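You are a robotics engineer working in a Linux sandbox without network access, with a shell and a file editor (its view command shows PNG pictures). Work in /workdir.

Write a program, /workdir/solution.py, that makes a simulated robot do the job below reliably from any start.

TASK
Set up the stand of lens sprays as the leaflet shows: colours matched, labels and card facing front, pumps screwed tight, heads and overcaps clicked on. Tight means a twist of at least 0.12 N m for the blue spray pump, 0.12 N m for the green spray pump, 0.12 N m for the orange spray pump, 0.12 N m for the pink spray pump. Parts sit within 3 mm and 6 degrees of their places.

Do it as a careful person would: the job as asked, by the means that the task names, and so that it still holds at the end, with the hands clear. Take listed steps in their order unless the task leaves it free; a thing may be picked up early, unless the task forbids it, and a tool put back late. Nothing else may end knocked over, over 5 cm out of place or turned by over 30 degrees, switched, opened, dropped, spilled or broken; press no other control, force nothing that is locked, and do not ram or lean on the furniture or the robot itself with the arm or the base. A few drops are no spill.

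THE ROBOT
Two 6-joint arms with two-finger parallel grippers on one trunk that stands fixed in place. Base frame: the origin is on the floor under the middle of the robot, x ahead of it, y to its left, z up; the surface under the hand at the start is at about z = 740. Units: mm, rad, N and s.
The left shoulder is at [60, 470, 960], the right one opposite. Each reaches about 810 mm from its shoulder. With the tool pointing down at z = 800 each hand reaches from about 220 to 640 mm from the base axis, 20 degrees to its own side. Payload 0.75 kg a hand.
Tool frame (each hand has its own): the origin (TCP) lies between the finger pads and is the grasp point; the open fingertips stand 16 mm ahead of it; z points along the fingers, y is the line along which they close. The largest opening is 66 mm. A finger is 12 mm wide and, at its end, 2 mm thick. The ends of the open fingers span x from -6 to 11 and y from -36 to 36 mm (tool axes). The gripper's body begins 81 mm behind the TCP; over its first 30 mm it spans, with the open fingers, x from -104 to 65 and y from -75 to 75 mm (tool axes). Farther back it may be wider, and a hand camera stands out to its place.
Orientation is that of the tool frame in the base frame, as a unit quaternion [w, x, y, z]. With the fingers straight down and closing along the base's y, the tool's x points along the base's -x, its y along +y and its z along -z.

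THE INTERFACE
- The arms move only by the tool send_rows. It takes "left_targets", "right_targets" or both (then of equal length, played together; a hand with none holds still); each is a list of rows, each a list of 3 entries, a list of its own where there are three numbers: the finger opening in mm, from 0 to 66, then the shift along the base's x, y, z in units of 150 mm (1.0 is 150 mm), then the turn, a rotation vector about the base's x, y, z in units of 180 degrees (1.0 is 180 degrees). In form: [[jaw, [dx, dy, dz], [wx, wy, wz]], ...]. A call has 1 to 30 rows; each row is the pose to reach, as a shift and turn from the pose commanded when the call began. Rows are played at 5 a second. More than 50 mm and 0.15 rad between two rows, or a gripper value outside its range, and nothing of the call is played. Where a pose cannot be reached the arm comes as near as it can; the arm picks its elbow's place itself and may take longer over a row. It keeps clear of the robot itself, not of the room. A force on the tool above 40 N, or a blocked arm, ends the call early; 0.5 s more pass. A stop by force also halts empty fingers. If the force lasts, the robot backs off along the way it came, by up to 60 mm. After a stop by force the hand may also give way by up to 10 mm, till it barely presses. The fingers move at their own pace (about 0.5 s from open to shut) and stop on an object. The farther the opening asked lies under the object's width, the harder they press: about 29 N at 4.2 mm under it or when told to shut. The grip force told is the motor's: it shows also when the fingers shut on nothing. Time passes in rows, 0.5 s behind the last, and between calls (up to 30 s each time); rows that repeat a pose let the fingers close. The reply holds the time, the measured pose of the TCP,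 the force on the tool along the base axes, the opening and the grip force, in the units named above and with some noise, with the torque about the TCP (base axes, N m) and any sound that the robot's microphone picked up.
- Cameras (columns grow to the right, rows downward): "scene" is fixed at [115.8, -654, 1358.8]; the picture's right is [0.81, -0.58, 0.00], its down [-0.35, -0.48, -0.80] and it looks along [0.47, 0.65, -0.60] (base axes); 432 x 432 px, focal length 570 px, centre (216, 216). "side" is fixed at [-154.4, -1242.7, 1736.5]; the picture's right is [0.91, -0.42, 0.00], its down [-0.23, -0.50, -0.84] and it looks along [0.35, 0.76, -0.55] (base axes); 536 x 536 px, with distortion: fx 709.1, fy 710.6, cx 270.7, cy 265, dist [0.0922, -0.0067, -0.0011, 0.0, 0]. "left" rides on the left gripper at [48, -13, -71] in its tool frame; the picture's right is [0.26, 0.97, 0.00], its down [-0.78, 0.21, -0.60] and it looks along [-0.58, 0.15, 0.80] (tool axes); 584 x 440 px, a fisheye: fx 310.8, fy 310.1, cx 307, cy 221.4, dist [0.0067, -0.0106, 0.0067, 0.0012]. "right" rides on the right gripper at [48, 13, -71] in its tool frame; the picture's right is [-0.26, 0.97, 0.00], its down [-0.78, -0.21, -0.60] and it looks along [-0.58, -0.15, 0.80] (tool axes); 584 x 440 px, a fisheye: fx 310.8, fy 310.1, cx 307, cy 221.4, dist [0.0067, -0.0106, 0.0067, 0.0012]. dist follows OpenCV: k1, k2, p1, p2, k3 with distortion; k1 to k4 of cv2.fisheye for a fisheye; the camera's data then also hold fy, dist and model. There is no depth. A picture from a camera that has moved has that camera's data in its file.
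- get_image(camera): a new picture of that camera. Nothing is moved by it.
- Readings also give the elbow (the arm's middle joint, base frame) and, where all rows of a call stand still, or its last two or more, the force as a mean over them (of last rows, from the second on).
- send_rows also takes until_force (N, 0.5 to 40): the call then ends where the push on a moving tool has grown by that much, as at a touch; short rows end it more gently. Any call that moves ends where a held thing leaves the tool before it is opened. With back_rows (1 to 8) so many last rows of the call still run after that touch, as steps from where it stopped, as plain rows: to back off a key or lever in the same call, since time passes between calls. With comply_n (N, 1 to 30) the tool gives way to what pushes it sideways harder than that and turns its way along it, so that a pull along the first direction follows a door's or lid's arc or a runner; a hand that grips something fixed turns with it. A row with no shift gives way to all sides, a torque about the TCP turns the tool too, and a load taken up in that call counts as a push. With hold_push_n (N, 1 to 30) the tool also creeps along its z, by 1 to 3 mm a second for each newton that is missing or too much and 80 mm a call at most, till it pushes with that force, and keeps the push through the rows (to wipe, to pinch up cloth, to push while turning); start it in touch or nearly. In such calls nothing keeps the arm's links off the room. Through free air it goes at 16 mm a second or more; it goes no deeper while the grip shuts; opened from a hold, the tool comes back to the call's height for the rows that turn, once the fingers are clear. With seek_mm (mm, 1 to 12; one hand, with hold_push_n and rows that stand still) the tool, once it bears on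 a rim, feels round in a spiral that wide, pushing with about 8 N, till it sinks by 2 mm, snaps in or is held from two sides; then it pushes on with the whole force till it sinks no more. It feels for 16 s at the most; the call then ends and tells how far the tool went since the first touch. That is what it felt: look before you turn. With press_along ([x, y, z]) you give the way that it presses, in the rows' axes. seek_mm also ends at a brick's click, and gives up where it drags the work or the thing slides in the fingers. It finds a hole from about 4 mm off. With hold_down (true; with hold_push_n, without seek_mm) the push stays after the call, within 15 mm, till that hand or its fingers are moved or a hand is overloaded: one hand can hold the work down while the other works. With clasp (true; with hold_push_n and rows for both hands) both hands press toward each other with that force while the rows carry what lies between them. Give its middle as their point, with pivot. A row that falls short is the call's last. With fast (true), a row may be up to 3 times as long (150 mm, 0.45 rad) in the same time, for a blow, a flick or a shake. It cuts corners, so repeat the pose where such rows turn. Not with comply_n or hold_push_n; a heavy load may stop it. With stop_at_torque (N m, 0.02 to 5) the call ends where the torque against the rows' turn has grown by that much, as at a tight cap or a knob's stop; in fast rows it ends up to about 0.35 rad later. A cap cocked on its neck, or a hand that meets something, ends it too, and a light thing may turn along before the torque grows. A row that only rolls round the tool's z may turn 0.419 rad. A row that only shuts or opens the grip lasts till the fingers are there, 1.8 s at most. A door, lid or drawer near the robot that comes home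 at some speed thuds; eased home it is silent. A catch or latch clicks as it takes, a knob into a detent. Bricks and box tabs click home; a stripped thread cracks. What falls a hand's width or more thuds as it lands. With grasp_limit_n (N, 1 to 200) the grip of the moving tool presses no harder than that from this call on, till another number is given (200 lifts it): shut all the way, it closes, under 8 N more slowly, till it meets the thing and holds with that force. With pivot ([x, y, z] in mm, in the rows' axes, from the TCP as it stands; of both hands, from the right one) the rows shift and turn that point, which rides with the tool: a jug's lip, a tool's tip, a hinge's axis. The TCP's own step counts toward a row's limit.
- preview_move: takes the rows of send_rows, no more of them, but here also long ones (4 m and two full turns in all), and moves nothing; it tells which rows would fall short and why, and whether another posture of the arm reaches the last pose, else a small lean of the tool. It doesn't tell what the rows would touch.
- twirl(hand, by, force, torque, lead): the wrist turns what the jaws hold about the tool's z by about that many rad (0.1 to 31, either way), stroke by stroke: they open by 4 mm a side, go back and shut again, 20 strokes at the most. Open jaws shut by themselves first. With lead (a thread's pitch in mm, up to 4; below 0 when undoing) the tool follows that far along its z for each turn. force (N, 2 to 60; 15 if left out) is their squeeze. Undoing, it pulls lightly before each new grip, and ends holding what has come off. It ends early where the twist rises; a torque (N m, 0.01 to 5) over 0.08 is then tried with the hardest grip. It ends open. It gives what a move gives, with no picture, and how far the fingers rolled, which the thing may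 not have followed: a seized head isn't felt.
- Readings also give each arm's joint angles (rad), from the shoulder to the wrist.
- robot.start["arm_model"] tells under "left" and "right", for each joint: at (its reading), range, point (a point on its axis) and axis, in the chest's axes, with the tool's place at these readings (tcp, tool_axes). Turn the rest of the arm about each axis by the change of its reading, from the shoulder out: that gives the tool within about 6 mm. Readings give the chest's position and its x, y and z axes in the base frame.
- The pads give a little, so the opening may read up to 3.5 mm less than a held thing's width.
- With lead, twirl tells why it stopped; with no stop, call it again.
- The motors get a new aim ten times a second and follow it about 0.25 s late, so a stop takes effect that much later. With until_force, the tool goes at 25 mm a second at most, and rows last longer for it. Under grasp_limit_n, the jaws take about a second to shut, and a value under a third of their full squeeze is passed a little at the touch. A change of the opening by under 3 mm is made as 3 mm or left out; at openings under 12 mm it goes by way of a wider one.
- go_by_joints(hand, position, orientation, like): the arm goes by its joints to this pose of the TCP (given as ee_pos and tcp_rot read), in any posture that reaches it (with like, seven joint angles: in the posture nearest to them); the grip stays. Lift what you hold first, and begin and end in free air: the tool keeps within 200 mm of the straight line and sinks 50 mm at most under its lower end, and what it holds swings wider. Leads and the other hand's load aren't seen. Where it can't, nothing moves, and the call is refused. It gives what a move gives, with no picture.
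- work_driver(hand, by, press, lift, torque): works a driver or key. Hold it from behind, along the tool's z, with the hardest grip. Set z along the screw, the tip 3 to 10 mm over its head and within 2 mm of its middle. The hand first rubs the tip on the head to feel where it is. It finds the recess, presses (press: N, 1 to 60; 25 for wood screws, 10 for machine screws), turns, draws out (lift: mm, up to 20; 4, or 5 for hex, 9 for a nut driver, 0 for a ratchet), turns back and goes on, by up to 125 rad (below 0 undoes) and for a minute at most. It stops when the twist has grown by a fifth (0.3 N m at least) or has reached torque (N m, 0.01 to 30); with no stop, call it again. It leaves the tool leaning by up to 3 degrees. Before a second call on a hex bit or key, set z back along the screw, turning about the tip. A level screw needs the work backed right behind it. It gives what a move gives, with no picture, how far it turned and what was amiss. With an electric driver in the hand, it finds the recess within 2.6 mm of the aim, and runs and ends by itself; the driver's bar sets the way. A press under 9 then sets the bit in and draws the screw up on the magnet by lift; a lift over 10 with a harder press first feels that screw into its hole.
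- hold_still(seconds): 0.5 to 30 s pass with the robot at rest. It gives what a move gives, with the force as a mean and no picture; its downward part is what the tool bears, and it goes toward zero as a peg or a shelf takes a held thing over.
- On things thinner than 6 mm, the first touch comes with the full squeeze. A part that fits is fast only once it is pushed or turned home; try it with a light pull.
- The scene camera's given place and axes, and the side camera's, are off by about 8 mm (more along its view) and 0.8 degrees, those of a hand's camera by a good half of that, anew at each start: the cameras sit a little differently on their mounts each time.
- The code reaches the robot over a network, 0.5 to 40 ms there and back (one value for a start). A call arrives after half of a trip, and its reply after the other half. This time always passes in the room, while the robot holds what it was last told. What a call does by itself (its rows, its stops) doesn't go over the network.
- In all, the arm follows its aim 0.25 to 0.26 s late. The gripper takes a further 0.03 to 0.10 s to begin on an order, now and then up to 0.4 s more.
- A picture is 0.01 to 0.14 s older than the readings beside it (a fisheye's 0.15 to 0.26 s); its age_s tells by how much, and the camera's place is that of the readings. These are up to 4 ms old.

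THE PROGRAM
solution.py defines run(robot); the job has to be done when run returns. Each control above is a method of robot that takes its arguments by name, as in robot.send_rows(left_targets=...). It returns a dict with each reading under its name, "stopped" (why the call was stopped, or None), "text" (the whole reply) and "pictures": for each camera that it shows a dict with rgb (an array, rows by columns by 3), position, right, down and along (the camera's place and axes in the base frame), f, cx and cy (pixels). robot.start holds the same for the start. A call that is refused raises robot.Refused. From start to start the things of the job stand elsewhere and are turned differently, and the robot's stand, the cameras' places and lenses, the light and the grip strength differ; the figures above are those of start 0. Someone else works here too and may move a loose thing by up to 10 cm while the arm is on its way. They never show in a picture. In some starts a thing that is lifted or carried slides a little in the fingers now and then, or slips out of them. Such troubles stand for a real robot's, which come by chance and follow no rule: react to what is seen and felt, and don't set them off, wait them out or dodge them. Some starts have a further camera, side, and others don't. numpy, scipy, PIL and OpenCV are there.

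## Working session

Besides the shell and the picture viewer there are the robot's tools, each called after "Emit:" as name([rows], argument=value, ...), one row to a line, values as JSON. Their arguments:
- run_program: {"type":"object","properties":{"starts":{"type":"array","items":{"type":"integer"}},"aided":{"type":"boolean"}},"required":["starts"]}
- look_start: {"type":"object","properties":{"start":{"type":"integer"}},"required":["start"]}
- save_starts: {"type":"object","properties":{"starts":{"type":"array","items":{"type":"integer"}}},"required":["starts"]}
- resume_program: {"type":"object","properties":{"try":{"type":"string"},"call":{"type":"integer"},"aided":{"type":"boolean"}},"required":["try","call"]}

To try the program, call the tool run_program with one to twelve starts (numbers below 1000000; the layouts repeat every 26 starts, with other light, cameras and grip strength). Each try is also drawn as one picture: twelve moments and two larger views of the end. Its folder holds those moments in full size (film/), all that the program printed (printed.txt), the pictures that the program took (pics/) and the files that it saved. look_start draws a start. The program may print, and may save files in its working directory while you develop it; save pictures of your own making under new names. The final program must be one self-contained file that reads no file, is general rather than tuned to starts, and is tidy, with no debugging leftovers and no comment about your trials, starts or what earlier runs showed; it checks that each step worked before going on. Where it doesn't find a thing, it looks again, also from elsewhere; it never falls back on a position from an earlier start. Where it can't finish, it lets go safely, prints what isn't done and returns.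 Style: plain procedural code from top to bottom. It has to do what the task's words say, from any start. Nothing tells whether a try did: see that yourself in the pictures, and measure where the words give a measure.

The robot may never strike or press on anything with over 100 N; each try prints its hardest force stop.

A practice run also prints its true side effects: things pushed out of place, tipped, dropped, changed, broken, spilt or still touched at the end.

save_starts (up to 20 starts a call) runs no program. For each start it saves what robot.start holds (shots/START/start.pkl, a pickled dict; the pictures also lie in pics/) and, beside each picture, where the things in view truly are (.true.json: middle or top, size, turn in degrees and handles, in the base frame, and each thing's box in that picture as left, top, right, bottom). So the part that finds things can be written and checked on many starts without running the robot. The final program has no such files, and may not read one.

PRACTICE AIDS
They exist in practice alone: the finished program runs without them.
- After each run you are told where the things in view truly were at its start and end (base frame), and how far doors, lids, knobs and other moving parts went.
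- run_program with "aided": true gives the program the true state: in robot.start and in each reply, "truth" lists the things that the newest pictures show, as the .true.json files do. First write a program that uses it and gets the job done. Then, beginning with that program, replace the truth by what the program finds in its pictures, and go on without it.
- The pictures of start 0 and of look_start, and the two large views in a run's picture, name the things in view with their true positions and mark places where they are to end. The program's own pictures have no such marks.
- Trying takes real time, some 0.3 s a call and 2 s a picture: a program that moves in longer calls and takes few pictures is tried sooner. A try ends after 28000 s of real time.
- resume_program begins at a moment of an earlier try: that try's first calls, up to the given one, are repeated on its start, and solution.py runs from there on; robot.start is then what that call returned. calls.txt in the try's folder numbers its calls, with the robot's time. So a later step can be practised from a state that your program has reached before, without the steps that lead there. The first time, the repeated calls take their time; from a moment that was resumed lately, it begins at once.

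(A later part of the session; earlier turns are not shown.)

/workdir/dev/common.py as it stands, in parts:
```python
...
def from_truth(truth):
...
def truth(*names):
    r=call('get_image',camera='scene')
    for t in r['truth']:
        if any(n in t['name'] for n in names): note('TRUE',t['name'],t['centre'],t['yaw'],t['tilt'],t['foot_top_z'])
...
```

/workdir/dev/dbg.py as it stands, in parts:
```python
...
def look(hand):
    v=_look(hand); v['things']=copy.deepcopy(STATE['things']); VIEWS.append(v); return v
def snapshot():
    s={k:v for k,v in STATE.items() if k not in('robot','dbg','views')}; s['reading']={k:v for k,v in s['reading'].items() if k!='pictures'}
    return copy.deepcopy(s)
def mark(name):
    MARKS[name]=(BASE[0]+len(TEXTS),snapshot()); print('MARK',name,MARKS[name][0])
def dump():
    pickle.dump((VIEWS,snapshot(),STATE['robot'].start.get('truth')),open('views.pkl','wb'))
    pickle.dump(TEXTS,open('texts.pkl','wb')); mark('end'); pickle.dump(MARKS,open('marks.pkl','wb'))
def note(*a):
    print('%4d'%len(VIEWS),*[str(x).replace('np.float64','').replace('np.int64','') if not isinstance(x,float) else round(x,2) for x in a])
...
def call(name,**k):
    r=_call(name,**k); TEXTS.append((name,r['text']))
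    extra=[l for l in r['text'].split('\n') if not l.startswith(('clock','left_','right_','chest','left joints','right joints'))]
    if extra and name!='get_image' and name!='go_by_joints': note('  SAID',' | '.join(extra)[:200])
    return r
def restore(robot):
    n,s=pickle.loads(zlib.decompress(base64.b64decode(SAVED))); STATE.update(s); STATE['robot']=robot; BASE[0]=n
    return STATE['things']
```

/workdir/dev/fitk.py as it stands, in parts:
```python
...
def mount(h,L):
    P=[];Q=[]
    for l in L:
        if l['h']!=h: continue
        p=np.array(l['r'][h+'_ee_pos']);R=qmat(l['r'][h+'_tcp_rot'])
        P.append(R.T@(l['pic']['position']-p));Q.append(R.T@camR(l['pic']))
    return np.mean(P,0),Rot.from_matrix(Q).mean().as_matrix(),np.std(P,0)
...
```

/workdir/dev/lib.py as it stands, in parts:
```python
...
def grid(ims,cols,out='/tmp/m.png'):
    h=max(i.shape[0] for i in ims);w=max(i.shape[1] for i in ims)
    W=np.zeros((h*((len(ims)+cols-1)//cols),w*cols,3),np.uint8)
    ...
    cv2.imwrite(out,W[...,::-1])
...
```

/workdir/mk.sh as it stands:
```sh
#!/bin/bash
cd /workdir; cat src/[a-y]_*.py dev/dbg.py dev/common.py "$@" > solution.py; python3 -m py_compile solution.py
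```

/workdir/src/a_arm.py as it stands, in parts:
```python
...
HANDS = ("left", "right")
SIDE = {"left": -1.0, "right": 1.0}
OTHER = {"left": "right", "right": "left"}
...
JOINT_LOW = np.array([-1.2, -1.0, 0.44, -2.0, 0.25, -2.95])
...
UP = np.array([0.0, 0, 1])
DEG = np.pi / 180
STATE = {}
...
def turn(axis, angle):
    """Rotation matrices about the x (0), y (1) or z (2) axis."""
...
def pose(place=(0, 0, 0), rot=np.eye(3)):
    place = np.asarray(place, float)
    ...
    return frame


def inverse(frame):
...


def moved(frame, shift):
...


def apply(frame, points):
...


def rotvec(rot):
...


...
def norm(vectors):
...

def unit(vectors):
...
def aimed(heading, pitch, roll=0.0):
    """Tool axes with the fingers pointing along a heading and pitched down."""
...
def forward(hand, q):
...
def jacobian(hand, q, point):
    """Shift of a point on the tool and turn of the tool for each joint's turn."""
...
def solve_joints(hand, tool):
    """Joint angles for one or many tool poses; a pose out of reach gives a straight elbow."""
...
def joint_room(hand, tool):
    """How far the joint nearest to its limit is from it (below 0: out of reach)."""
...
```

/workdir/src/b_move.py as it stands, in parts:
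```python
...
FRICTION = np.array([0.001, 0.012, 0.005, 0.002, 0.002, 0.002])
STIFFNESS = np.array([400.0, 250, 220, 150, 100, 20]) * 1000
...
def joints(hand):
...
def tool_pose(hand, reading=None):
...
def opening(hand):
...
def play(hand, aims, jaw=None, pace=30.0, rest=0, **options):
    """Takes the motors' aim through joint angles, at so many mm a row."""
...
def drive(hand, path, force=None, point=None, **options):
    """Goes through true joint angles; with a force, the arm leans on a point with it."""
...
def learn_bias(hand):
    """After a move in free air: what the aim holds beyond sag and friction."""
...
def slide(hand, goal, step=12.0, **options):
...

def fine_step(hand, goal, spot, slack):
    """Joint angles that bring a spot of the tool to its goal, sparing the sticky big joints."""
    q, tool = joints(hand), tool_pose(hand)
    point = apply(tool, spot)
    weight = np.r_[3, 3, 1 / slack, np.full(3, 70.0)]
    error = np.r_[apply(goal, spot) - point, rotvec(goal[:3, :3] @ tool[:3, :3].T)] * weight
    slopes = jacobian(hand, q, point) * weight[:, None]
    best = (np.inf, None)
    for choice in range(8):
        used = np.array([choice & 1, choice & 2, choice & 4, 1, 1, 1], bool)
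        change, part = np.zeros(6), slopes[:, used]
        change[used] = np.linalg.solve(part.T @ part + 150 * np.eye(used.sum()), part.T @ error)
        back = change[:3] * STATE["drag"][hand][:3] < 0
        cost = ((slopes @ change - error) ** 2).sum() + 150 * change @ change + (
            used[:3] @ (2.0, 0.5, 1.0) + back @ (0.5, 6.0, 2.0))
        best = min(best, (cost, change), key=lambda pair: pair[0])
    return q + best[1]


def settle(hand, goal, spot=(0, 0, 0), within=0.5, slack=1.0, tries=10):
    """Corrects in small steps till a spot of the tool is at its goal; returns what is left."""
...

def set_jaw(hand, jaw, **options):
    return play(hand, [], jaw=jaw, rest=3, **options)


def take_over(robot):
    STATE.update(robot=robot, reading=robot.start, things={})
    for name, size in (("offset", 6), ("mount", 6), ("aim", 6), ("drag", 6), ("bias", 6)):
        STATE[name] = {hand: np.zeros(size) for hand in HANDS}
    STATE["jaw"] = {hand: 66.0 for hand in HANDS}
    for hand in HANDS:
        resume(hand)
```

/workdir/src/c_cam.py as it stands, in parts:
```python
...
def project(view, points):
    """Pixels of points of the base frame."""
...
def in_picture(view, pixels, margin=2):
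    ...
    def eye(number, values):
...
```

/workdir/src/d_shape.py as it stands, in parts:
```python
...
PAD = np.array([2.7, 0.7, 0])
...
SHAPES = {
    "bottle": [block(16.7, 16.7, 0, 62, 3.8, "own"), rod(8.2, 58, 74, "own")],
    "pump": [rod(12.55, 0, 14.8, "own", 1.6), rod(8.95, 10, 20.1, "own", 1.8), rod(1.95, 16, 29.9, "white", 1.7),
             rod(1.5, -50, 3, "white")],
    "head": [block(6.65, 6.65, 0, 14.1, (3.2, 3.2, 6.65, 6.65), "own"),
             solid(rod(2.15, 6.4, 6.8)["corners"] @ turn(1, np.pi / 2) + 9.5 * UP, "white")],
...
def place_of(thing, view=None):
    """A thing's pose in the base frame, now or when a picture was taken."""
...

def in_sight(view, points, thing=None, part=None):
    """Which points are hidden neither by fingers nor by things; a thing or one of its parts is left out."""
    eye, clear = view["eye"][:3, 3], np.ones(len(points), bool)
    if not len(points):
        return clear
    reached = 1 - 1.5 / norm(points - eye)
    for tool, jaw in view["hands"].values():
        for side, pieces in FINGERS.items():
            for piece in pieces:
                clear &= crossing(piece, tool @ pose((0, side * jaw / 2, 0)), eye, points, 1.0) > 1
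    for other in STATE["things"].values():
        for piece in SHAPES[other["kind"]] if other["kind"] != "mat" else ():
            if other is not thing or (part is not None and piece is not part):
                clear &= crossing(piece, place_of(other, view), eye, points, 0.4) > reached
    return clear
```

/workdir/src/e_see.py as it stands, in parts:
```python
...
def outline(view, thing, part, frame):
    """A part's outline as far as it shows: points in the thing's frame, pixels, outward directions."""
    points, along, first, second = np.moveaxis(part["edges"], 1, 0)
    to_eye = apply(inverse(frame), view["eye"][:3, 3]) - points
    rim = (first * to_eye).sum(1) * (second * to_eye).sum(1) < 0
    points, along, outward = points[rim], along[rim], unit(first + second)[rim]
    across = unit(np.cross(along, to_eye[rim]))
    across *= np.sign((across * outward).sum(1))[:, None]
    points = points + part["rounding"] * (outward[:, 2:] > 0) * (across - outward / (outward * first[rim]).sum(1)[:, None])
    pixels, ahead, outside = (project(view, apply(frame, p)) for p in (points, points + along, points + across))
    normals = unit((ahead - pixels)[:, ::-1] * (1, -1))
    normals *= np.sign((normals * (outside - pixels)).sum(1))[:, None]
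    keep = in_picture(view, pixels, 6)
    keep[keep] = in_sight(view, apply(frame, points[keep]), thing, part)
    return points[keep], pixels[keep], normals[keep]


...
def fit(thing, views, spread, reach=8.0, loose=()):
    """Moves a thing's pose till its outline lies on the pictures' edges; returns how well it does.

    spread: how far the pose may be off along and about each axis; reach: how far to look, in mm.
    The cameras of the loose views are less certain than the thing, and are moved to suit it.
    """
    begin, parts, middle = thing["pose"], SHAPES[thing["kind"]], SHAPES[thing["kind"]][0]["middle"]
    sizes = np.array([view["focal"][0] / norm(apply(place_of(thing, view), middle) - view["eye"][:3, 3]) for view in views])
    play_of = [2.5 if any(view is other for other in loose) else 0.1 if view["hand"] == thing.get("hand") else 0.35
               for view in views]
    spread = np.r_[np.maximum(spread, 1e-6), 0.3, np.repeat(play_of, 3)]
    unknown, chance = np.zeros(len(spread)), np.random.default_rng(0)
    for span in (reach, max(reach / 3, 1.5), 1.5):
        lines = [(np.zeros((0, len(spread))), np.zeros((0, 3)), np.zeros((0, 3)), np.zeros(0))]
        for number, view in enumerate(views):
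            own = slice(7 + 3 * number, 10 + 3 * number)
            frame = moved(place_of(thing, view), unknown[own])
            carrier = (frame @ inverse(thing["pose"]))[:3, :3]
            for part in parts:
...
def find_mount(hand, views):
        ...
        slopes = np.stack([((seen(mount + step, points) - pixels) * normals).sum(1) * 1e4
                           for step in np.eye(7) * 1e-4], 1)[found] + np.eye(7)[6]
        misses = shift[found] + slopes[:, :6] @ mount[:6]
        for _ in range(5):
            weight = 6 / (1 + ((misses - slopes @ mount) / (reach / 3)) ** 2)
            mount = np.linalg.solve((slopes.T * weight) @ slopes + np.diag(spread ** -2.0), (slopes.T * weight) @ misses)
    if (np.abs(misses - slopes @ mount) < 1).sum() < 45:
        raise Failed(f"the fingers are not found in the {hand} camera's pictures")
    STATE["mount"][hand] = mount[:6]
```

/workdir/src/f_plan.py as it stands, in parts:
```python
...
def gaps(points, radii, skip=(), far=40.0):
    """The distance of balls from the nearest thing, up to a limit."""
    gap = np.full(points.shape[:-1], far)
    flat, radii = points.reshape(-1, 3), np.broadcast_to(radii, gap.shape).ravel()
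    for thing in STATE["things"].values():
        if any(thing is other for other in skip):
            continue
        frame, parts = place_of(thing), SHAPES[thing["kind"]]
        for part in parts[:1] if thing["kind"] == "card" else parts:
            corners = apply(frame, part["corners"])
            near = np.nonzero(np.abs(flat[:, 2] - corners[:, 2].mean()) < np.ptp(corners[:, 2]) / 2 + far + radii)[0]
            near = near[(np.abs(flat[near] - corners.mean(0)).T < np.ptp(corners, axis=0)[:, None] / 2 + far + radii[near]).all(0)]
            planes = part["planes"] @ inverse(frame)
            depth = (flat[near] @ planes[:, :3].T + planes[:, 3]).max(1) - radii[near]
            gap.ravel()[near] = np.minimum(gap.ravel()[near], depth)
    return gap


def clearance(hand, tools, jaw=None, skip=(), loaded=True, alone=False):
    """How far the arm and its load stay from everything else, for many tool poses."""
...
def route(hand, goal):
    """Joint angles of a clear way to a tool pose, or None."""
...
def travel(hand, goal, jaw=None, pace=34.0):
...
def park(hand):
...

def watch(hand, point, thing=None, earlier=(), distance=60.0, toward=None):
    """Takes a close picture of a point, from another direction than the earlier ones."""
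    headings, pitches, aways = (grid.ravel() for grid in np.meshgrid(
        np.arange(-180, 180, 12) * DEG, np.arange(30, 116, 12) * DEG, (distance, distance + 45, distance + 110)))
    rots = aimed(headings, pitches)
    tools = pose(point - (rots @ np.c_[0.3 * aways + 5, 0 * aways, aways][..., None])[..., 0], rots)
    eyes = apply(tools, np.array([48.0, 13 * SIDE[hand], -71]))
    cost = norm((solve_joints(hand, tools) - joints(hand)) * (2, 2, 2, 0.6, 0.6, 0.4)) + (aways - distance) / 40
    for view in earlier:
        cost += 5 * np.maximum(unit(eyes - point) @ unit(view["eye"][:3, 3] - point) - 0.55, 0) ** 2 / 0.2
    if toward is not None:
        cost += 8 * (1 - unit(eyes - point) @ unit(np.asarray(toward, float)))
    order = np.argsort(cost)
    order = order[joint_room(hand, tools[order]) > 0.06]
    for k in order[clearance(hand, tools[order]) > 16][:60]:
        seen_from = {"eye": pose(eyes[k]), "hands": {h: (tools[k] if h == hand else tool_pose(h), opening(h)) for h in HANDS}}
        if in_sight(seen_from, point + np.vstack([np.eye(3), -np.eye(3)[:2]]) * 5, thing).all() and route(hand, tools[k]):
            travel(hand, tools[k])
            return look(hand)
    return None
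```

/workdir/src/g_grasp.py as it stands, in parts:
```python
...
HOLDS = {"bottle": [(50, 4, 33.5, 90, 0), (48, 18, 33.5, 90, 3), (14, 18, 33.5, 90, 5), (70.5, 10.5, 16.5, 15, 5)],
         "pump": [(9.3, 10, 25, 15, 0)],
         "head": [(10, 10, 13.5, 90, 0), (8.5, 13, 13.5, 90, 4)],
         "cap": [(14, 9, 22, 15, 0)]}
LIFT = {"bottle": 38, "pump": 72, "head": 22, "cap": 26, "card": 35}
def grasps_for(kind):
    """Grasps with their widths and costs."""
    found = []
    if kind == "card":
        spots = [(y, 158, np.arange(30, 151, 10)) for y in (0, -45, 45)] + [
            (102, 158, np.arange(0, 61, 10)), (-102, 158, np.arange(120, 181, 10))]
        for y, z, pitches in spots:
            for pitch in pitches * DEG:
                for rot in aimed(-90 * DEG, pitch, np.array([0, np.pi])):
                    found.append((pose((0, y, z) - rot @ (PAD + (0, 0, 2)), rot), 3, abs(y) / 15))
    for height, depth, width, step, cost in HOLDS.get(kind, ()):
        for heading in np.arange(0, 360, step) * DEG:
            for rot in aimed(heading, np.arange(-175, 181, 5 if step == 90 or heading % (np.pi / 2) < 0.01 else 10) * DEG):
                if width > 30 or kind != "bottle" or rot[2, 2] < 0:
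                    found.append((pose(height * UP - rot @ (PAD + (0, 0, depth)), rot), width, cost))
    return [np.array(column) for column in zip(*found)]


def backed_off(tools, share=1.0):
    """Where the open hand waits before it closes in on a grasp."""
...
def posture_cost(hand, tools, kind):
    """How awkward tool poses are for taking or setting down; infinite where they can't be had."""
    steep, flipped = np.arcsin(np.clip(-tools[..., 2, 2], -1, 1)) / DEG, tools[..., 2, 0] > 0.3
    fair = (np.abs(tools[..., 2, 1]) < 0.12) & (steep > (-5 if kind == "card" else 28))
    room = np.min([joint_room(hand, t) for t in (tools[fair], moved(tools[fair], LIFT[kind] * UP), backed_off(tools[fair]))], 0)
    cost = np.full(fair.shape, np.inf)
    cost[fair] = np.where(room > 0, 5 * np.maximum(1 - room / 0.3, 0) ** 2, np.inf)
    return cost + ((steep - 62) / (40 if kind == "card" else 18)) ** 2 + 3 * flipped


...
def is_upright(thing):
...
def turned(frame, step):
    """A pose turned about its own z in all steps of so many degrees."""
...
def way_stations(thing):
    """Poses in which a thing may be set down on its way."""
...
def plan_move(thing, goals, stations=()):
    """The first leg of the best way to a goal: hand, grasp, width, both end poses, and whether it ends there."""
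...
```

View /tmp/m.png

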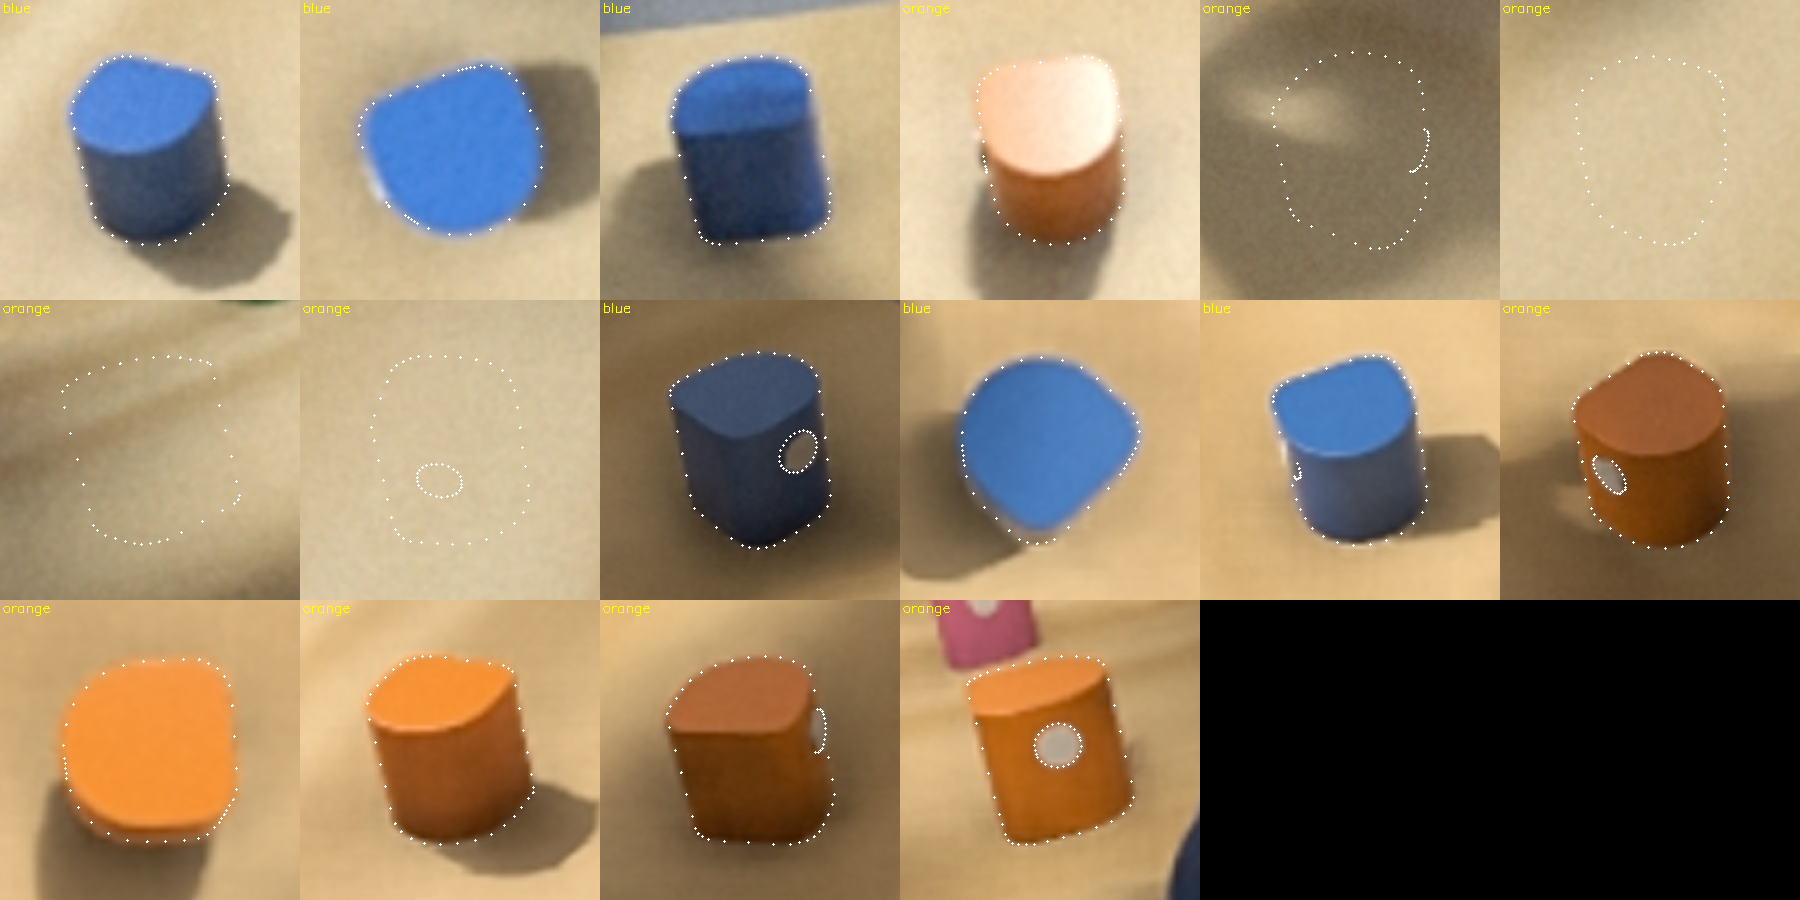

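```bash
cd /workdir && python3 - <<'E'
s=open('src/f_plan.py').read()
a=s.index('def watch')
s=s[:a]+'''def watch(hand, points, things=(), earlier=(), toward=None):
    """Takes a close picture of points on things, from another direction than the earlier ones."""
    headings, pitches, aways, slants = (grid.ravel() for grid in np.meshgrid(
        np.arange(-180, 180, 12) * DEG, np.arange(30, 116, 12) * DEG, (115, 150, 200, 270), (0.25, 0.45)))
    rots, middle, lens = aimed(headings, pitches), np.mean(points, 0), STATE["lens"][hand]
    sights = np.c_[-np.sin(slants), np.full(len(slants), -0.1 * SIDE[hand]), np.cos(slants)]
    tools = pose(middle - (rots @ (lens["mount"][:3, 3] + aways[:, None] * sights)[..., None])[..., 0], rots)
    eyes = tools @ lens["mount"]
    backs = unit(eyes[:, :3, 3] - middle)
    cost = 0.6 * norm((solve_joints(hand, tools) - joints(hand)) * (2, 2, 2, 0.6, 0.6, 0.4)) + aways / 35
    for view in earlier:
        cost += 20 * np.maximum(np.abs(backs @ unit(view["eye"][:3, 3] - middle)) - 0.45, 0) ** 2
    if toward is not None:
        cost += 8 * (1 - backs @ unit(np.asarray(toward, float)))
    order = np.argsort(cost)
    order = order[joint_room(hand, tools[order]) > 0.06]
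    for part in np.array_split(order, len(order) // 150 + 1):
        for k in part[clearance(hand, tools[part]) > 16]:
            view = dict(lens, eye=eyes[k], hands={h: (tools[k] if h == hand else tool_pose(h), opening(h)) for h in HANDS})
            if in_picture(view, project(view, points), 25).all() and in_sight(view, points, things).all() and route(hand, tools[k]):
                travel(hand, tools[k])
                return look(hand)
    return None
'''
open('src/f_plan.py','w').write(s)
s=open('src/d_shape.py').read()
s=s.replace('''def in_sight(view, points, thing=None, part=None):
    """Which points are hidden neither by fingers nor by things; a thing or one of its parts is left out."""''','''def among(item, items):
    return any(item is other for other in items)


def in_sight(view, points, things=(), part=None):
    """Which points neither fingers nor things hide; the given things, or this part of them, don't count."""''')
s=s.replace("if other is not thing or (part","if not among(other, things) or (part")
open('src/d_shape.py','w').write(s)
s=open('src/e_see.py').read()
s=s.replace("apply(frame, points[keep]), thing, part)","apply(frame, points[keep]), [thing], part)").replace("any(view is other for other in loose)","among(view, loose)").replace("1e-6), 0.3, np.repeat","1e-6), 0.15, np.repeat")
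s=s.replace('''    STATE["mount"][hand] = mount[:6]
''','''    STATE["mount"][hand], STATE["lens"][hand] = mount[:6], view


''')
open('src/e_see.py','w').write(s)
s=open('src/f_plan.py').read()
s=s.replace("any(thing is other for other in skip)","among(thing, skip)")
open('src/f_plan.py','w').write(s)
s=open('src/b_move.py').read()
s=s.replace("things={})","things={}, lens={})")
open('src/b_move.py','w').write(s)
s=open('src/g_grasp.py').read()
s=s.replace('"pump": [(9.3, 10, 25, 15, 0)]','"pump": [(9.5, 10, 25, 15, 0)]').replace('"head": [(10, 10, 13.5, 90, 0), (8.5, 13, 13.5, 90, 4)]','"head": [(10, 10.5, 13.8, 15, 0)]')
s=s.replace('''                    found.append((pose(height * UP - rot @ (PAD + (0, 0, depth)), rot), width, cost))''','''                    blind = kind == "head" and rot[0, 0] > -0.55
                    found.append((pose(height * UP - rot @ (PAD + (0, 0, depth)), rot), width, cost + 4 * blind))''')
open('src/g_grasp.py','w').write(s)
s=open('dev/dbg.py').read()
s=s.replace("if k not in('robot','dbg','views')}","if k not in('robot','dbg','views')}; s['lens']={h:dict(v,rgb=np.zeros((440,584,0))) for h,v in s.get('lens',{}).items()}")
s=s.replace("    return STATE['things']","    if not STATE.get('lens'): STATE['lens']={h:look(h) for h in HANDS}\n    return STATE['things']")
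open('dev/dbg.py','w').write(s)
E
cat > src/h_ops.py <<'E'


# ---------------------------------------------------------------- taking and setting down

GRIP = {"bottle": 20, "pump": 20, "head": 200, "cap": 200, "card": 200}
FOOT = {"bottle": 0, "pump": -50, "head": 0, "cap": 0, "card": 0}


class Astray(Failed):
    """A thing is not where it was thought to be."""


def name_of(thing):
    return " ".join(filter(None, (thing["colour"], thing["kind"])))


def middle_of(thing):
    return apply(place_of(thing), SHAPES[thing["kind"]][0]["middle"])


def has_heading(thing):
    return thing["kind"] not in ("pump", "cap") or not is_upright(thing)


def fit_resting(thing, views, wide=4.0, high=1.5):
    b = thing["pose"]
    q = fit(thing, views, [wide, wide, high, 0, 0.03 * (thing["kind"] == "card"), 0.04 * wide * has_heading(thing)], 2 * wide)
    note("rest fit", name_of(thing), q, thing["pose"][:3, 3] - b[:3, 3], rotvec(thing["pose"][:3, :3] @ b[:3, :3].T) / DEG, thing["doubt"][:3])
    return q


def fit_held(thing, views, loose=()):
    q = fit(thing, views, [1.5, 0.4, 1.5, 0.02, 0.05, 0.02] + 0.04 * np.r_[0, 0, 0, np.abs(thing["pose"][:3, 2])] * (thing["kind"] == "head"), 4, loose)
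    note("held fit", name_of(thing), q, STATE["dbg"][0][:3], STATE["dbg"][0][3:6] / DEG, thing["doubt"] * [1, 1, 1, 57, 57, 57], STATE["dbg"][0][-3:])
    return q


def grip(hand, force):
    play(hand, [], jaw=0, rest=7, grasp_limit_n=force)
    return opening(hand)


def close_in(hand, thing, grasp, jaw):
    """Brings the open fingers round a thing, and measures its place on the way."""
    park(OTHER[hand])
    travel(hand, backed_off(thing["pose"] @ grasp, 1.3), jaw=jaw)
    views = [look(hand)]
    if fit_resting(thing, views) < 0.2:
        raise Astray(f"the {name_of(thing)} is not where it was")
    slide(hand, backed_off(thing["pose"] @ grasp, 0.35), pace=12, rest=1)
    views.append(look(hand))
    fit_resting(thing, views, 2)
    slide(hand, moved(thing["pose"] @ grasp, 3 * UP), pace=6)
    note("settle", settle(hand, thing["pose"] @ grasp, PAD + (0, 0, 10), within=0.9, slack=0.8))


def take(thing, plan):
    hand, kind = plan["hand"], thing["kind"]
    close_in(hand, thing, plan["take"], min(plan["width"] + (26 if plan["askew"] else 12), 66))
    width = grip(hand, GRIP[kind])
    note("width", width, STATE["reading"][hand + "_gripper_force"])
    if not plan["width"] - 4 < width < plan["width"] + 2.5:
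        raise Astray(f"the fingers did not close on the {name_of(thing)}")
    thing.update(pose=inverse(tool_pose(hand)) @ thing["pose"], hand=hand)
    centre_in_hand(thing, plan)
    slide(hand, moved(tool_pose(hand), LIFT[kind] * UP), step=6, pace=8, rest=1)
    fit_held(thing, [look(hand)])


def centre_in_hand(thing, plan):
    """The closing fingers centre a thing between them and square it to their faces."""
    nominal, now = inverse(plan["grasp"]), thing["pose"]
    contact = apply(plan["grasp"], PAD + (0, 0, 8))
    rot = turn(1, rotvec(now[:3, :3] @ nominal[:3, :3].T)[1]) @ nominal[:3, :3]
    thing["pose"] = pose(apply(now, contact) * (1, 0, 1) + (0, PAD[1], 0) - rot @ contact, rot)


def tool_for(thing, goal, height=0.0):
    return moved(goal @ inverse(thing["pose"]), height * UP)


def line_up(thing, goal, base, height):
    """Brings a held thing right over its goal on a base, as both cameras see them; returns that goal."""
    hand, foot = thing["hand"], FOOT[thing["kind"]] * UP
    travel(hand, tool_for(thing, goal, height + 14))
    slide(hand, tool_for(thing, goal, height + 5), pace=5, rest=1)
    views = [look(hand)]
    if base["kind"] != "stand":
        points = np.array([middle_of(thing) + 8 * UP, apply(place_of(thing), foot), goal[:3, 3] - 12 * UP])
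        views += filter(None, [watch(OTHER[hand], points, [thing, base], views)])
    fit_held(thing, views, views[1:])
    on_base = apply(inverse(base["pose"]), goal[:3, 3])
    fit_resting(base, views, 2, 2)
    goal = pose(apply(base["pose"], on_base), goal[:3, :3])
    note("settle", settle(hand, tool_for(thing, goal, height + 2), apply(thing["pose"], foot)))
    return goal


def lower(thing, goal, step=2.0, lead=6.0, depth=0.0):
    """Lowers a held thing along the plumb line; returns how high over its goal it comes to bear."""
    hand, side = thing["hand"], np.zeros(3)
    aim = place_of(thing)[2, 3] - goal[2, 3]
    while True:
        miss = place_of(thing)[:3, 3] - goal[:3, 3]
        note("   lower", round(aim, 1), miss, STATE["reading"][hand + "_wrist_force"])
        if miss[2] < depth + 0.3 or miss[2] - aim > lead:
            return miss[2]
        aim, side = aim - step, np.clip(side - 0.3 * miss * (1, 1, 0), -2, 2)
        drive(hand, [solve_joints(hand, moved(tool_for(thing, goal, aim), side))], pace=step)


def press(hand, point, forces):
    """Leans on a point, harder and harder, till there is a click."""
    begin = joints(hand)
    for force in forces:
        text = drive(hand, [begin], force=-force * UP, point=point, pace=3, rest=2)
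        note("   press", force, tool_pose(hand)[:3, 3] - forward(hand, begin)[:3, 3], STATE["reading"][hand + "_mean force"])
        if "click" in text:
            return True
    return False


def let_go(thing, width):
    hand = thing["hand"]
    drive(hand, [joints(hand)], pace=4)
    thing.update(pose=place_of(thing), hand=None)
    set_jaw(hand, width + 10)
    slide(hand, backed_off(tool_pose(hand), 1.2), pace=8, rest=1)
E
python3 dev/save.py 010_start2 end
cat > dev/e7.py <<'E'
def run(robot):
  try:
    th=restore(robot); col='orange'; h='right'
    b,u=th['bottle',col],th['pump',col]
    slide(h,backed_off(tool_pose(h),1.5),pace=8)
    tr={t['name']:t for t in call('get_image',camera='scene')['truth']}
    th['head',col]['pose']=moved(from_truth([tr['orange spray head'],tr['header card']])['head',col]['pose'],(1,2,1))
    for kind,z,H in (('head',23,7),('cap',14.8,24)):
        t=th[kind,col]; mark(kind)
        while True:
            top=pose(apply(u['pose'],z*UP))
            p=plan_move(t,[top] if kind=='head' else turned(top,15),way_stations(t)); note('plan',STATE['dbg']); h=p['hand']
            take(t,p); truth(col+' spray h',col+' overc')
            if p['last']: break
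            travel(h,tool_for(t,p['goal'],15)); lower(t,p['goal'],3,depth=-5); let_go(t,p['width']); fit_resting(t,[look(h)])
        goal=line_up(t,p['goal'],u,H); mark(kind+'_over'); truth(col+' spray',col+' overc')
        lower(t,goal,2,depth=-6); look(OTHER[h]); truth(col+' spray',col+' overc')
        press(h,place_of(t)[:3,3],(3,6,9,12,15,18,21)); look(OTHER[h]); truth(col+' spray',col+' overc')
        let_go(t,p['width']); t['pose']=pose(t['pose'][:3,3],goal[:3,:3]); vs=[look(h),look(OTHER[h])]; fit_resting(t,vs[:1],2,3); fit_resting(u,vs[:1],2,2)
        note('rel',(inverse(u['pose'])@t['pose'])[:3,3]); truth(col+' spray',col+' overc')
  finally: dump()
E
./mk.sh dev/saved.py dev/e7.py
```

```text
call 464
```

Emit:
resume_program(try="010_start2", call=464, aided=true)

```text
start 2: the program ran to its end; ended at 700 s after 116 calls; force stops 0; side effects: none; picture: runs/011_start2/film.png
truly, at the start (base frame, mm): blue atomiser bottle middle [365.0, 283.0, 786.0], turned 0.0 degrees; green atomiser bottle middle [292.0, 37.0, 786.0], turned -28.0 degrees; orange atomiser bottle middle [311.0, 121.0, 786.0], turned 6.0 degrees; pink atomiser bottle middle [482.0, 304.0, 786.0], turned 22.0 degrees; header card middle [590.0, 180.0, 835.0], turned -90.0 degrees; blue spray pump middle [588.0, -115.0, 795.0], turned -90.0 degrees; blue spray head middle [443.0, -235.0, 756.0], turned -90.0 degrees; blue overcap middle [383.0, -170.0, 762.0], turned -90.0 degrees; green spray pump middle [588.0, -235.0, 795.0], turned -90.0 degrees; green spray head middle [503.0, -235.0, 756.0], turned -90.0 degrees; green overcap middle [337.0, -186.0, 760.0], turned 117.0 degrees; orange spray pump middle [588.0, -55.0, 795.0], turned -90.0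 degrees; orange spray head middle [458.0, -179.0, 756.0], turned 2.0 degrees; orange overcap middle [383.0, -235.0, 762.0], turned -90.0 degrees; pink spray pump middle [588.0, -175.0, 795.0], turned -90.0 degrees; pink spray head middle [503.0, -170.0, 756.0], turned -90.0 degrees
truly, at the end (base frame, mm): blue atomiser bottle middle [365.0, 283.0, 786.0], turned 0.0 degrees; green atomiser bottle middle [292.0, 37.0, 786.0], turned -28.0 degrees; orange atomiser bottle middle [458.0, -12.0, 796.0], turned -91.0 degrees; pink atomiser bottle middle [482.0, 304.0, 786.0], turned 22.0 degrees; header card middle [588.0, 180.0, 835.0], turned -90.0 degrees; blue spray pump middle [588.0, -115.0, 795.0], turned -90.0 degrees; blue spray head middle [443.0, -235.0, 756.0], turned -90.0 degrees; blue overcap middle [383.0, -170.0, 762.0], turned -90.0 degrees; green spray pump middle [588.0, -235.0, 795.0], turned -90.0 degrees; green spray head middle [503.0, -235.0, 756.0], turned -90.0 degrees; green overcap middle [335.0, -187.0, 760.0], turned -152.0 degrees; orange spray pump middle [458.0, -12.0, 811.0], turned -41.0 degrees; orange spray head middle [458.0, -12.0, 853.0], turned -91.0 degrees; orange overcap middle [458.0, -12.0, 850.0], turned -16.0 degrees; pink spray pump middle [588.0, -175.0, 795.0], turned -90.0 degrees; pink spray head middle [503.0, -170.0, 756.0], turned -90.0 degrees
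over 545
  14 TRUE orange spray pump [459.0, -11.0, 811.0] -41.0 0 [771.0, 851.0]
  14 TRUE orange spray head [460.0, -11.0, 854.0] -90.0 2 [847.0, 861.0]
  14 TRUE orange overcap [458.0, -11.0, 877.0] -15.0 1 [863.0, 891.0]
  14    lower 24.9 [ 0.42 -0.08 24.86] [0.2, 0.4, 1.8]
  14    lower 22.9 [-2.49 -1.17 15.67] [10.0, 14.0, -2.1]
  14    lower 20.9 [-2.07 -0.47 16.89] [2.0, 3.2, -3.0]
  14    lower 18.9 [-0.16  0.68 19.22] [-2.9, -4.9, 1.4]
  14    lower 16.9 [ 0.04  0.8  16.42] [-0.3, -0.2, 2.6]
  14    lower 14.9 [-0.92 -0.62 12.9 ] [0.4, 2.1, 3.1]
  14    lower 12.9 [-0.39  0.45  9.1 ] [2.2, 5.1, 1.5]
  14    lower 10.9 [ 0.4   0.32 10.61] [4.5, 8.6, -1.6]
  14    lower 8.9 [-0.52 -1.86  4.28] [3.8, 5.8, -2.9]
  14    lower 6.9 [-1.21 -0.49  4.58] [-7.4, -10.6, 1.4]
  14    lower 4.9 [-0.06  0.69  3.6 ] [-7.0, -10.6, 0.1]
  14    lower 2.9 [1.26 0.6  2.4 ] [3.8, 7.2, 7.4]
  14    lower 0.9 [0.52 0.43 2.28] [-6.1, -9.0, 3.1]
  14    lower -1.1 [-0.09 -0.01 -0.83] [-0.9, 0.1, 3.2]
  14    lower -3.1 [ 0.6  0.3 -1.6] [5.7, 7.9, 1.0]
  14    lower -5.1 [ 1.1   0.52 -1.69] [3.4, 6.8, 9.8]
  14    lower -7.1 [ 1.23  0.49 -1.69] [-2.7, -1.2, 7.8]
  14    lower -9.1 [ 1.21  0.45 -1.7 ] [-0.2, 0.0, 8.7]
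  15 TRUE orange spray pump [459.0, -11.0, 811.0] -41.0 0 [771.0, 851.0]
  15 TRUE orange spray head [459.0, -11.0, 854.0] -90.0 1 [847.0, 861.0]
  15 TRUE orange overcap [459.0, -11.0, 851.0] -15.0 1 [837.0, 865.0]
  15    press 3 [ 0.57 -0.02  0.49] [3.69, 6.39, 10.65]
  15    press 6 [ 0.27 -0.32  0.38] [3.99, 6.45, 12.92]
  15    press 9 [ 0.27 -0.33  0.37] [-3.78, -4.71, 12.88]
  15   SAID heard: snap
  15    press 12 [ 0.17 -0.62 -0.53] [2.96, 4.34, 15.98]
  15    press 15 [ 0.17 -0.72 -0.63] [2.07, 2.59, 18.98]
  15    press 18 [ 0.26 -0.82 -0.74] [2.97, 5.72, 22.55]
  15    press 21 [ 0.06 -0.82 -2.14] [-3.36, -6.06, 22.42]
  16 TRUE orange spray pump [458.0, -12.0, 811.0] -41.0 0 [771.0, 851.0]
  16 TRUE orange spray head [458.0, -11.0, 853.0] -91.0 0 [846.0, 860.0]
  16 TRUE orange overcap [458.0, -11.0, 850.0] -16.0 0 [836.0, 863.0]
  18 rest fit orange cap 0.43 [-0.51 -0.19  1.98] [ 0. -0.  0.] [1.   0.41 0.85]
  18 rest fit orange pump 0.15 [-1.15 -0.45 -0.3 ] [ 0. -0.  0.] [0.95 0.43 1.31]
  18 rel [ 1.27 -0.42 12.74]
  18 TRUE orange spray pump [458.0, -12.0, 811.0] -41.0 0 [771.0, 851.0]
  18 TRUE orange spray head [458.0, -12.0, 853.0] -91.0 0 [846.0, 860.0]
  18 TRUE orange overcap [458.0, -12.0, 850.0] -16.0 0 [836.0, 863.0]
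MARK end 580
```

```bash
cd /workdir && head -c -2300 runs/011_start2/printed.txt | cut -c1-170
```

```text
MARK head 468
   2 plan ([('right', (13.8), [([92.0, 65.0], '', 1.0), ([0.0, 65.0], '', 0.0)])], (0))
   3 rest fit orange head 0.59 [ 0.77 -0.89 -0.72] [ 0.   -0.   -0.53] [0.38 0.86 1.03]
   4 rest fit orange head 0.62 [-0.1   0.49 -0.31] [ 0.   -0.   -0.19] [0.26 0.59 0.63]
   4 settle [-0.44 -0.55  0.74]
   4 width 12.6 33.2
   5 held fit orange head 0.68 [-0.21  0.04  0.06] [-0.08 -2.49 -0.14] [0.35 0.19 0.62 1.16 0.94 1.88] [-0.  0.  0.]
   5 TRUE orange spray head [456.0, -181.0, 775.0] 3.0 1 [768.0, 783.0]
   5 TRUE orange overcap [383.0, -235.0, 762.0] -90.0 0 [749.0, 776.0]
   6 held fit orange head 0.7 [ 0.34 -0.18  0.04] [ 0.26  0.6  -0.67] [0.38 0.2  0.74 1.2  0.95 2.06] [-0.   -0.01 -0.  ]
   6 rest fit orange pump 0.31 [-0.97 -0.22  0.63] [-0.  0. -0.] [0.69 0.37 0.76]
   6 settle [-0.09 -0.42  0.26]
MARK head_over 492
   6 TRUE orange spray pump [459.0, -12.0, 811.0] -42.0 0 [771.0, 851.0]
   6 TRUE orange spray head [458.0, -11.0, 862.0] -90.0 3 [854.0, 869.0]
   6 TRUE orange overcap [383.0, -235.0, 762.0] -90.0 0 [749.0, 776.0]
   6    lower 8.7 [0.09 0.42 8.74] [-7.2, -12.0, 0.2]
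   6    lower 6.7 [-0.18 -0.92  4.22] [8.3, 11.8, -1.6]
   6    lower 4.7 [ 0.16 -0.79  4.13] [9.7, 14.3, 0.1]
   6    lower 2.7 [0.7  0.39 4.14] [9.1, 12.2, 1.0]
   6    lower 0.7 [1.24 0.64 4.06] [8.7, 10.6, 0.7]
   6    lower -1.3 [1.48 0.35 3.76] [8.3, 11.1, 3.0]
   6    lower -3.3 [1.48 0.83 3.7 ] [8.1, 12.0, 4.2]
   7 TRUE orange spray pump [459.0, -11.0, 811.0] -41.0 1 [771.0, 852.0]
   7 TRUE orange spray head [459.0, -11.0, 857.0] -90.0 2 [849.0, 864.0]
   7 TRUE orange overcap [383.0, -235.0, 762.0] -90.0 0 [749.0, 776.0]
   7    press 3 [-0.68 -1.65  0.08] [6.64, 9.17, 3.36]
   7    press 6 [ 0.01  0.04 -0.72] [-6.94, -9.28, 8.2]
   7    press 9 [-0.19 -0.16 -1.03] [7.79, 10.55, 8.14]
   7    press 12 [-0.48 -1.55 -1.04] [1.18, 0.83, 7.76]
   7    press 15 [-0.58 -1.55 -1.14] [-0.13, -0.28, 8.14]
   7    press 18 [-0.78 -1.55 -1.84] [-2.55, -4.12, 11.37]
   7    press 21 [-0.79 -0.95 -2.64] [3.59, 5.05, 15.22]
   8 TRUE orange spray pump [458.0, -12.0, 811.0] -41.0 0 [771.0, 851.0]
   8 TRUE orange spray head [458.0, -12.0, 854.0] -90.0 2 [847.0, 861.0]
   8 TRUE orange overcap [383.0, -235.0, 762.0] -90.0 0 [749.0, 776.0]
  10 rest fit orange head 0.66 [ 0.59  2.25 -0.36] [-0.    0.   -0.08] [0.91 0.38 1.09]
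  10 rest fit orange pump 0.18 [0.55 0.04 1.57] [ 0. -0. -0.] [0.98 0.42 1.19]
  10 rel [ 0.96  0.69 23.41]
  10 TRUE orange spray pump [459.0, -11.0, 811.0] -41.0 0 [771.0, 851.0]
  10 TRUE orange spray head [460.0, -11.0, 854.0] -90.0 2 [847.0, 861.0]
  10 TRUE orange overcap [383.0, -235.0, 762.0] -90.0 0 [749.0, 776.0]
MARK cap 516
  10 plan ([('right', (22), [([-75.0, 65.0], '', 0.3), ([-0.0, 65.0], '', 0.0)])], (0))
  11 rest fit orange cap 0.7 [ 0.27 -0.88 -0.1 ] [ 0. -0.  0.] [0.37 0.66 0.71]
  12 rest fit orange cap 0.65 [-0.06  0.08  0.1 ] [-0. -0.  0.] [0.26 0.43 0.43]
  12 settle [-0.48  0.01 -0.77]
  12 width 21.2 32.9
  13 held fit orange cap 0.52 [-0.15  0.1  -0.11] [-0.26 -0.17  0.02] [0.26 0.14 0.38 0.69 1.69 1.04] [0.01 0.   0.  ]
  13 TRUE orange spray head [460.0, -11.0, 854.0] -90.0 2 [847.0, 861.0]
  13 TRUE orange overcap [383.0, -236.0, 788.0] -90.0 0 [774.0, 801.0]
  14 held fit orange cap 0.41 [ 0.22 -0.02 -0.53] [-0.07  1.15 -0.07] [0.29 0.15 0.41 0.74 1.82 1.04] [-0. -0.  0.]
  14 rest fit orange pump 0.21 [-0.37  0.32 -0.3 ] [ 0. -0. -0.] [0.78 0.4  0.91]
  14 settle [-0.42  0.08  1.14]
MARK cap_over 545
  14 TRUE orange spray pump [459.0, -11.0, 811.0] -41.0 0 [771.0, 851.0]
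  14 TRUE orange spray head [460.0, -11.0, 854.0] -90.0 2 [847.0, 861.0]
  14 TRUE orange overcap [458.0, -11.0, 877.0
```

```bash
cd /workdir && python3 - <<'E'
s=open('src/b_move.py').read()
a=s.index('def fine_step'); b=s.index('def set_jaw')
s=s[:a]+'''def steer(hand, goal, spot, drop, gain):
    """One small step down; only the light joints correct sideways, so the sticky ones keep their way."""
    tool, light = tool_pose(hand), [0, 3, 4, 5]
    point, weight = apply(tool, spot), np.r_[3, 3, 0.5, np.full(3, 70.0)]
    slopes = jacobian(hand, joints(hand), point)
    error = np.r_[(apply(goal, spot) - point) * (1, 1, 0), rotvec(goal[:3, :3] @ tool[:3, :3].T)] * weight
    part, aside = slopes[:, light] * weight[:, None], np.zeros(6)
    aside[light] = gain * np.linalg.solve(part.T @ part + 150 * np.eye(4), part.T @ error)
    change = aside + np.linalg.solve(slopes, -np.r_[drop * UP, 0, 0, 0])
    drag = np.where((np.abs(change) > 0.0004) & np.isin(np.arange(6), light), np.sign(change), STATE["drag"][hand])
    aim, STATE["drag"][hand] = STATE["aim"][hand] + change + FRICTION * (drag - STATE["drag"][hand]), drag
    return play(hand, [aim], pace=2.5)


def descend(hand, goal, spot, entry=0.0, lowest=0.0, step=4.0, within=0.45):
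    """Lowers a spot of the tool along the plumb line through its goal, steering down to the entry.

    Returns the height over the goal at which it bears on something or stops, and the replies' text.
    """
    lag, waited, text = -5.0, 0, ""
    for _ in range(45):
        miss = apply(tool_pose(hand), spot) - apply(goal, spot)
        note("   down", miss, lag, STATE["reading"][hand + "_wrist_force"])
        guided = miss[2] < entry - 0.5
        gate = not guided and miss[2] < entry + 2 and norm(miss[:2]) > within and waited < 4
        if lag > 3.5 or "snap" in text or (miss[2] < lowest + 0.6 and not gate):
            break
        drop = 0 if gate else min(step, miss[2] - lowest, miss[2] - entry - 1 if miss[2] > entry + 2 else step)
        text += steer(hand, goal, spot, drop, 0 if guided or lag > 1.5 else 0.8)
        sunk = miss[2] - (apply(tool_pose(hand), spot) - apply(goal, spot))[2]
        lag, waited = 0.0 if sunk > 0.8 * drop > 0 and lag < 1 else lag + drop - sunk, waited + gate
    return miss[2], text


'''+s[b:]
open('src/b_move.py','w').write(s)
s=open('src/g_grasp.py').read()
s=s.replace('''    cost[fair] = np.where(room > 0, 5 * np.maximum(1 - room / 0.3, 0) ** 2, np.inf)
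''','''    straight = np.maximum(1 - (solve_joints(hand, tools[fair])[:, 2] - JOINT_LOW[2]) / 0.7, 0)
    cost[fair] = np.where(room > 0, 3 * np.maximum(1 - room / 0.3, 0) ** 2 + 4 * straight ** 2, np.inf)
''').replace("((steep - 62) /","((steep - 58) /")
open('src/g_grasp.py','w').write(s)
s=open('src/h_ops.py').read()
s=s.replace('''    slide(hand, moved(thing["pose"] @ grasp, 3 * UP), pace=6)
    note("settle", settle(hand, thing["pose"] @ grasp, PAD + (0, 0, 10), within=0.9, slack=0.8))
''','''    slide(hand, moved(thing["pose"] @ grasp, 4 * UP), pace=6)
    descend(hand, thing["pose"] @ grasp, PAD + (0, 0, 10), within=0.8)
''').replace('slide(hand, backed_off(thing["pose"] @ grasp, 0.35), pace=12, rest=1)','slide(hand, moved(backed_off(thing["pose"] @ grasp, 0.3), 8 * UP), pace=12, rest=1)')
a=s.index('def line_up'); b=s.index('def let_go')
s=s[:a]+'''def line_up(thing, goal, base, height):
    """Brings a held thing right over its goal on a base, as the hand's camera sees both; returns that goal."""
    hand = thing["hand"]
    above = tool_for(thing, goal, height + 15)
    travel(hand, moved(above, 6 * UP - 28 * unit(above[:3, 2] * (1, 1, 0))))
    views = [look(hand)]
    slide(hand, above, pace=10, rest=1)
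    views.append(look(hand))
    fit_held(thing, views)
    on_base = apply(inverse(base["pose"]), goal[:3, 3])
    fit_resting(base, views, 2.5, 2.5)
    goal = pose(apply(base["pose"], on_base), goal[:3, :3])
    drive(hand, solve_joints(hand, np.array([tool_for(thing, goal, height + up) for up in (16, 10, 4)])), pace=4)
    learn_bias(hand)
    return goal


def lower(thing, goal, entry, lowest, step=4.0):
    return descend(thing["hand"], tool_for(thing, goal), thing["pose"][:3, 3], entry, lowest, step)


def press(hand, point, most):
    """Leans on a point, harder and harder, till there is a snap or the force is reached."""
    begin = tool_pose(hand)[:3, 3]
    for _ in range(12):
        push = jacobian(hand, joints(hand), point)[:3].T @ (-3.5 * UP) / STIFFNESS
        text = play(hand, [STATE["aim"][hand] + push], pace=3, rest=2)
        note("   press", tool_pose(hand)[:3, 3] - begin, STATE["reading"][hand + "_mean force"])
        if "snap" in text or STATE["reading"][hand + "_wrist_force"][2] > most or norm(tool_pose(hand)[:3, 3] - begin) > 7:
            break
    return "snap" in text


'''+s[b:]
open('src/h_ops.py','w').write(s)
s=open('dev/e7.py').read()
s=s.replace("('head',23,7),('cap',14.8,24)","('head',25,5),('cap',14.8,24)").replace("lower(t,goal,2,depth=-6); look(OTHER[h]);","lower(t,goal,H,-6,2.5 if kind=='head' else 4);").replace("(3,6,9,12,15,18,21)); look(OTHER[h]);","27);").replace("lower(t,p['goal'],3,depth=-5)","lower(t,p['goal'],3,-5)").replace("vs=[look(h),look(OTHER[h])]","vs=[look(h)]")
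s=s.replace("truth(col+' spray',col+' overc')","truth(col+(' spray h' if kind=='head' else ' overc'))").replace("truth(col+' spray h',col+' overc')","pass")
open('dev/e7.py','w').write(s)
E
./mk.sh dev/saved.py dev/e7.py
```

```text
(no output)
```

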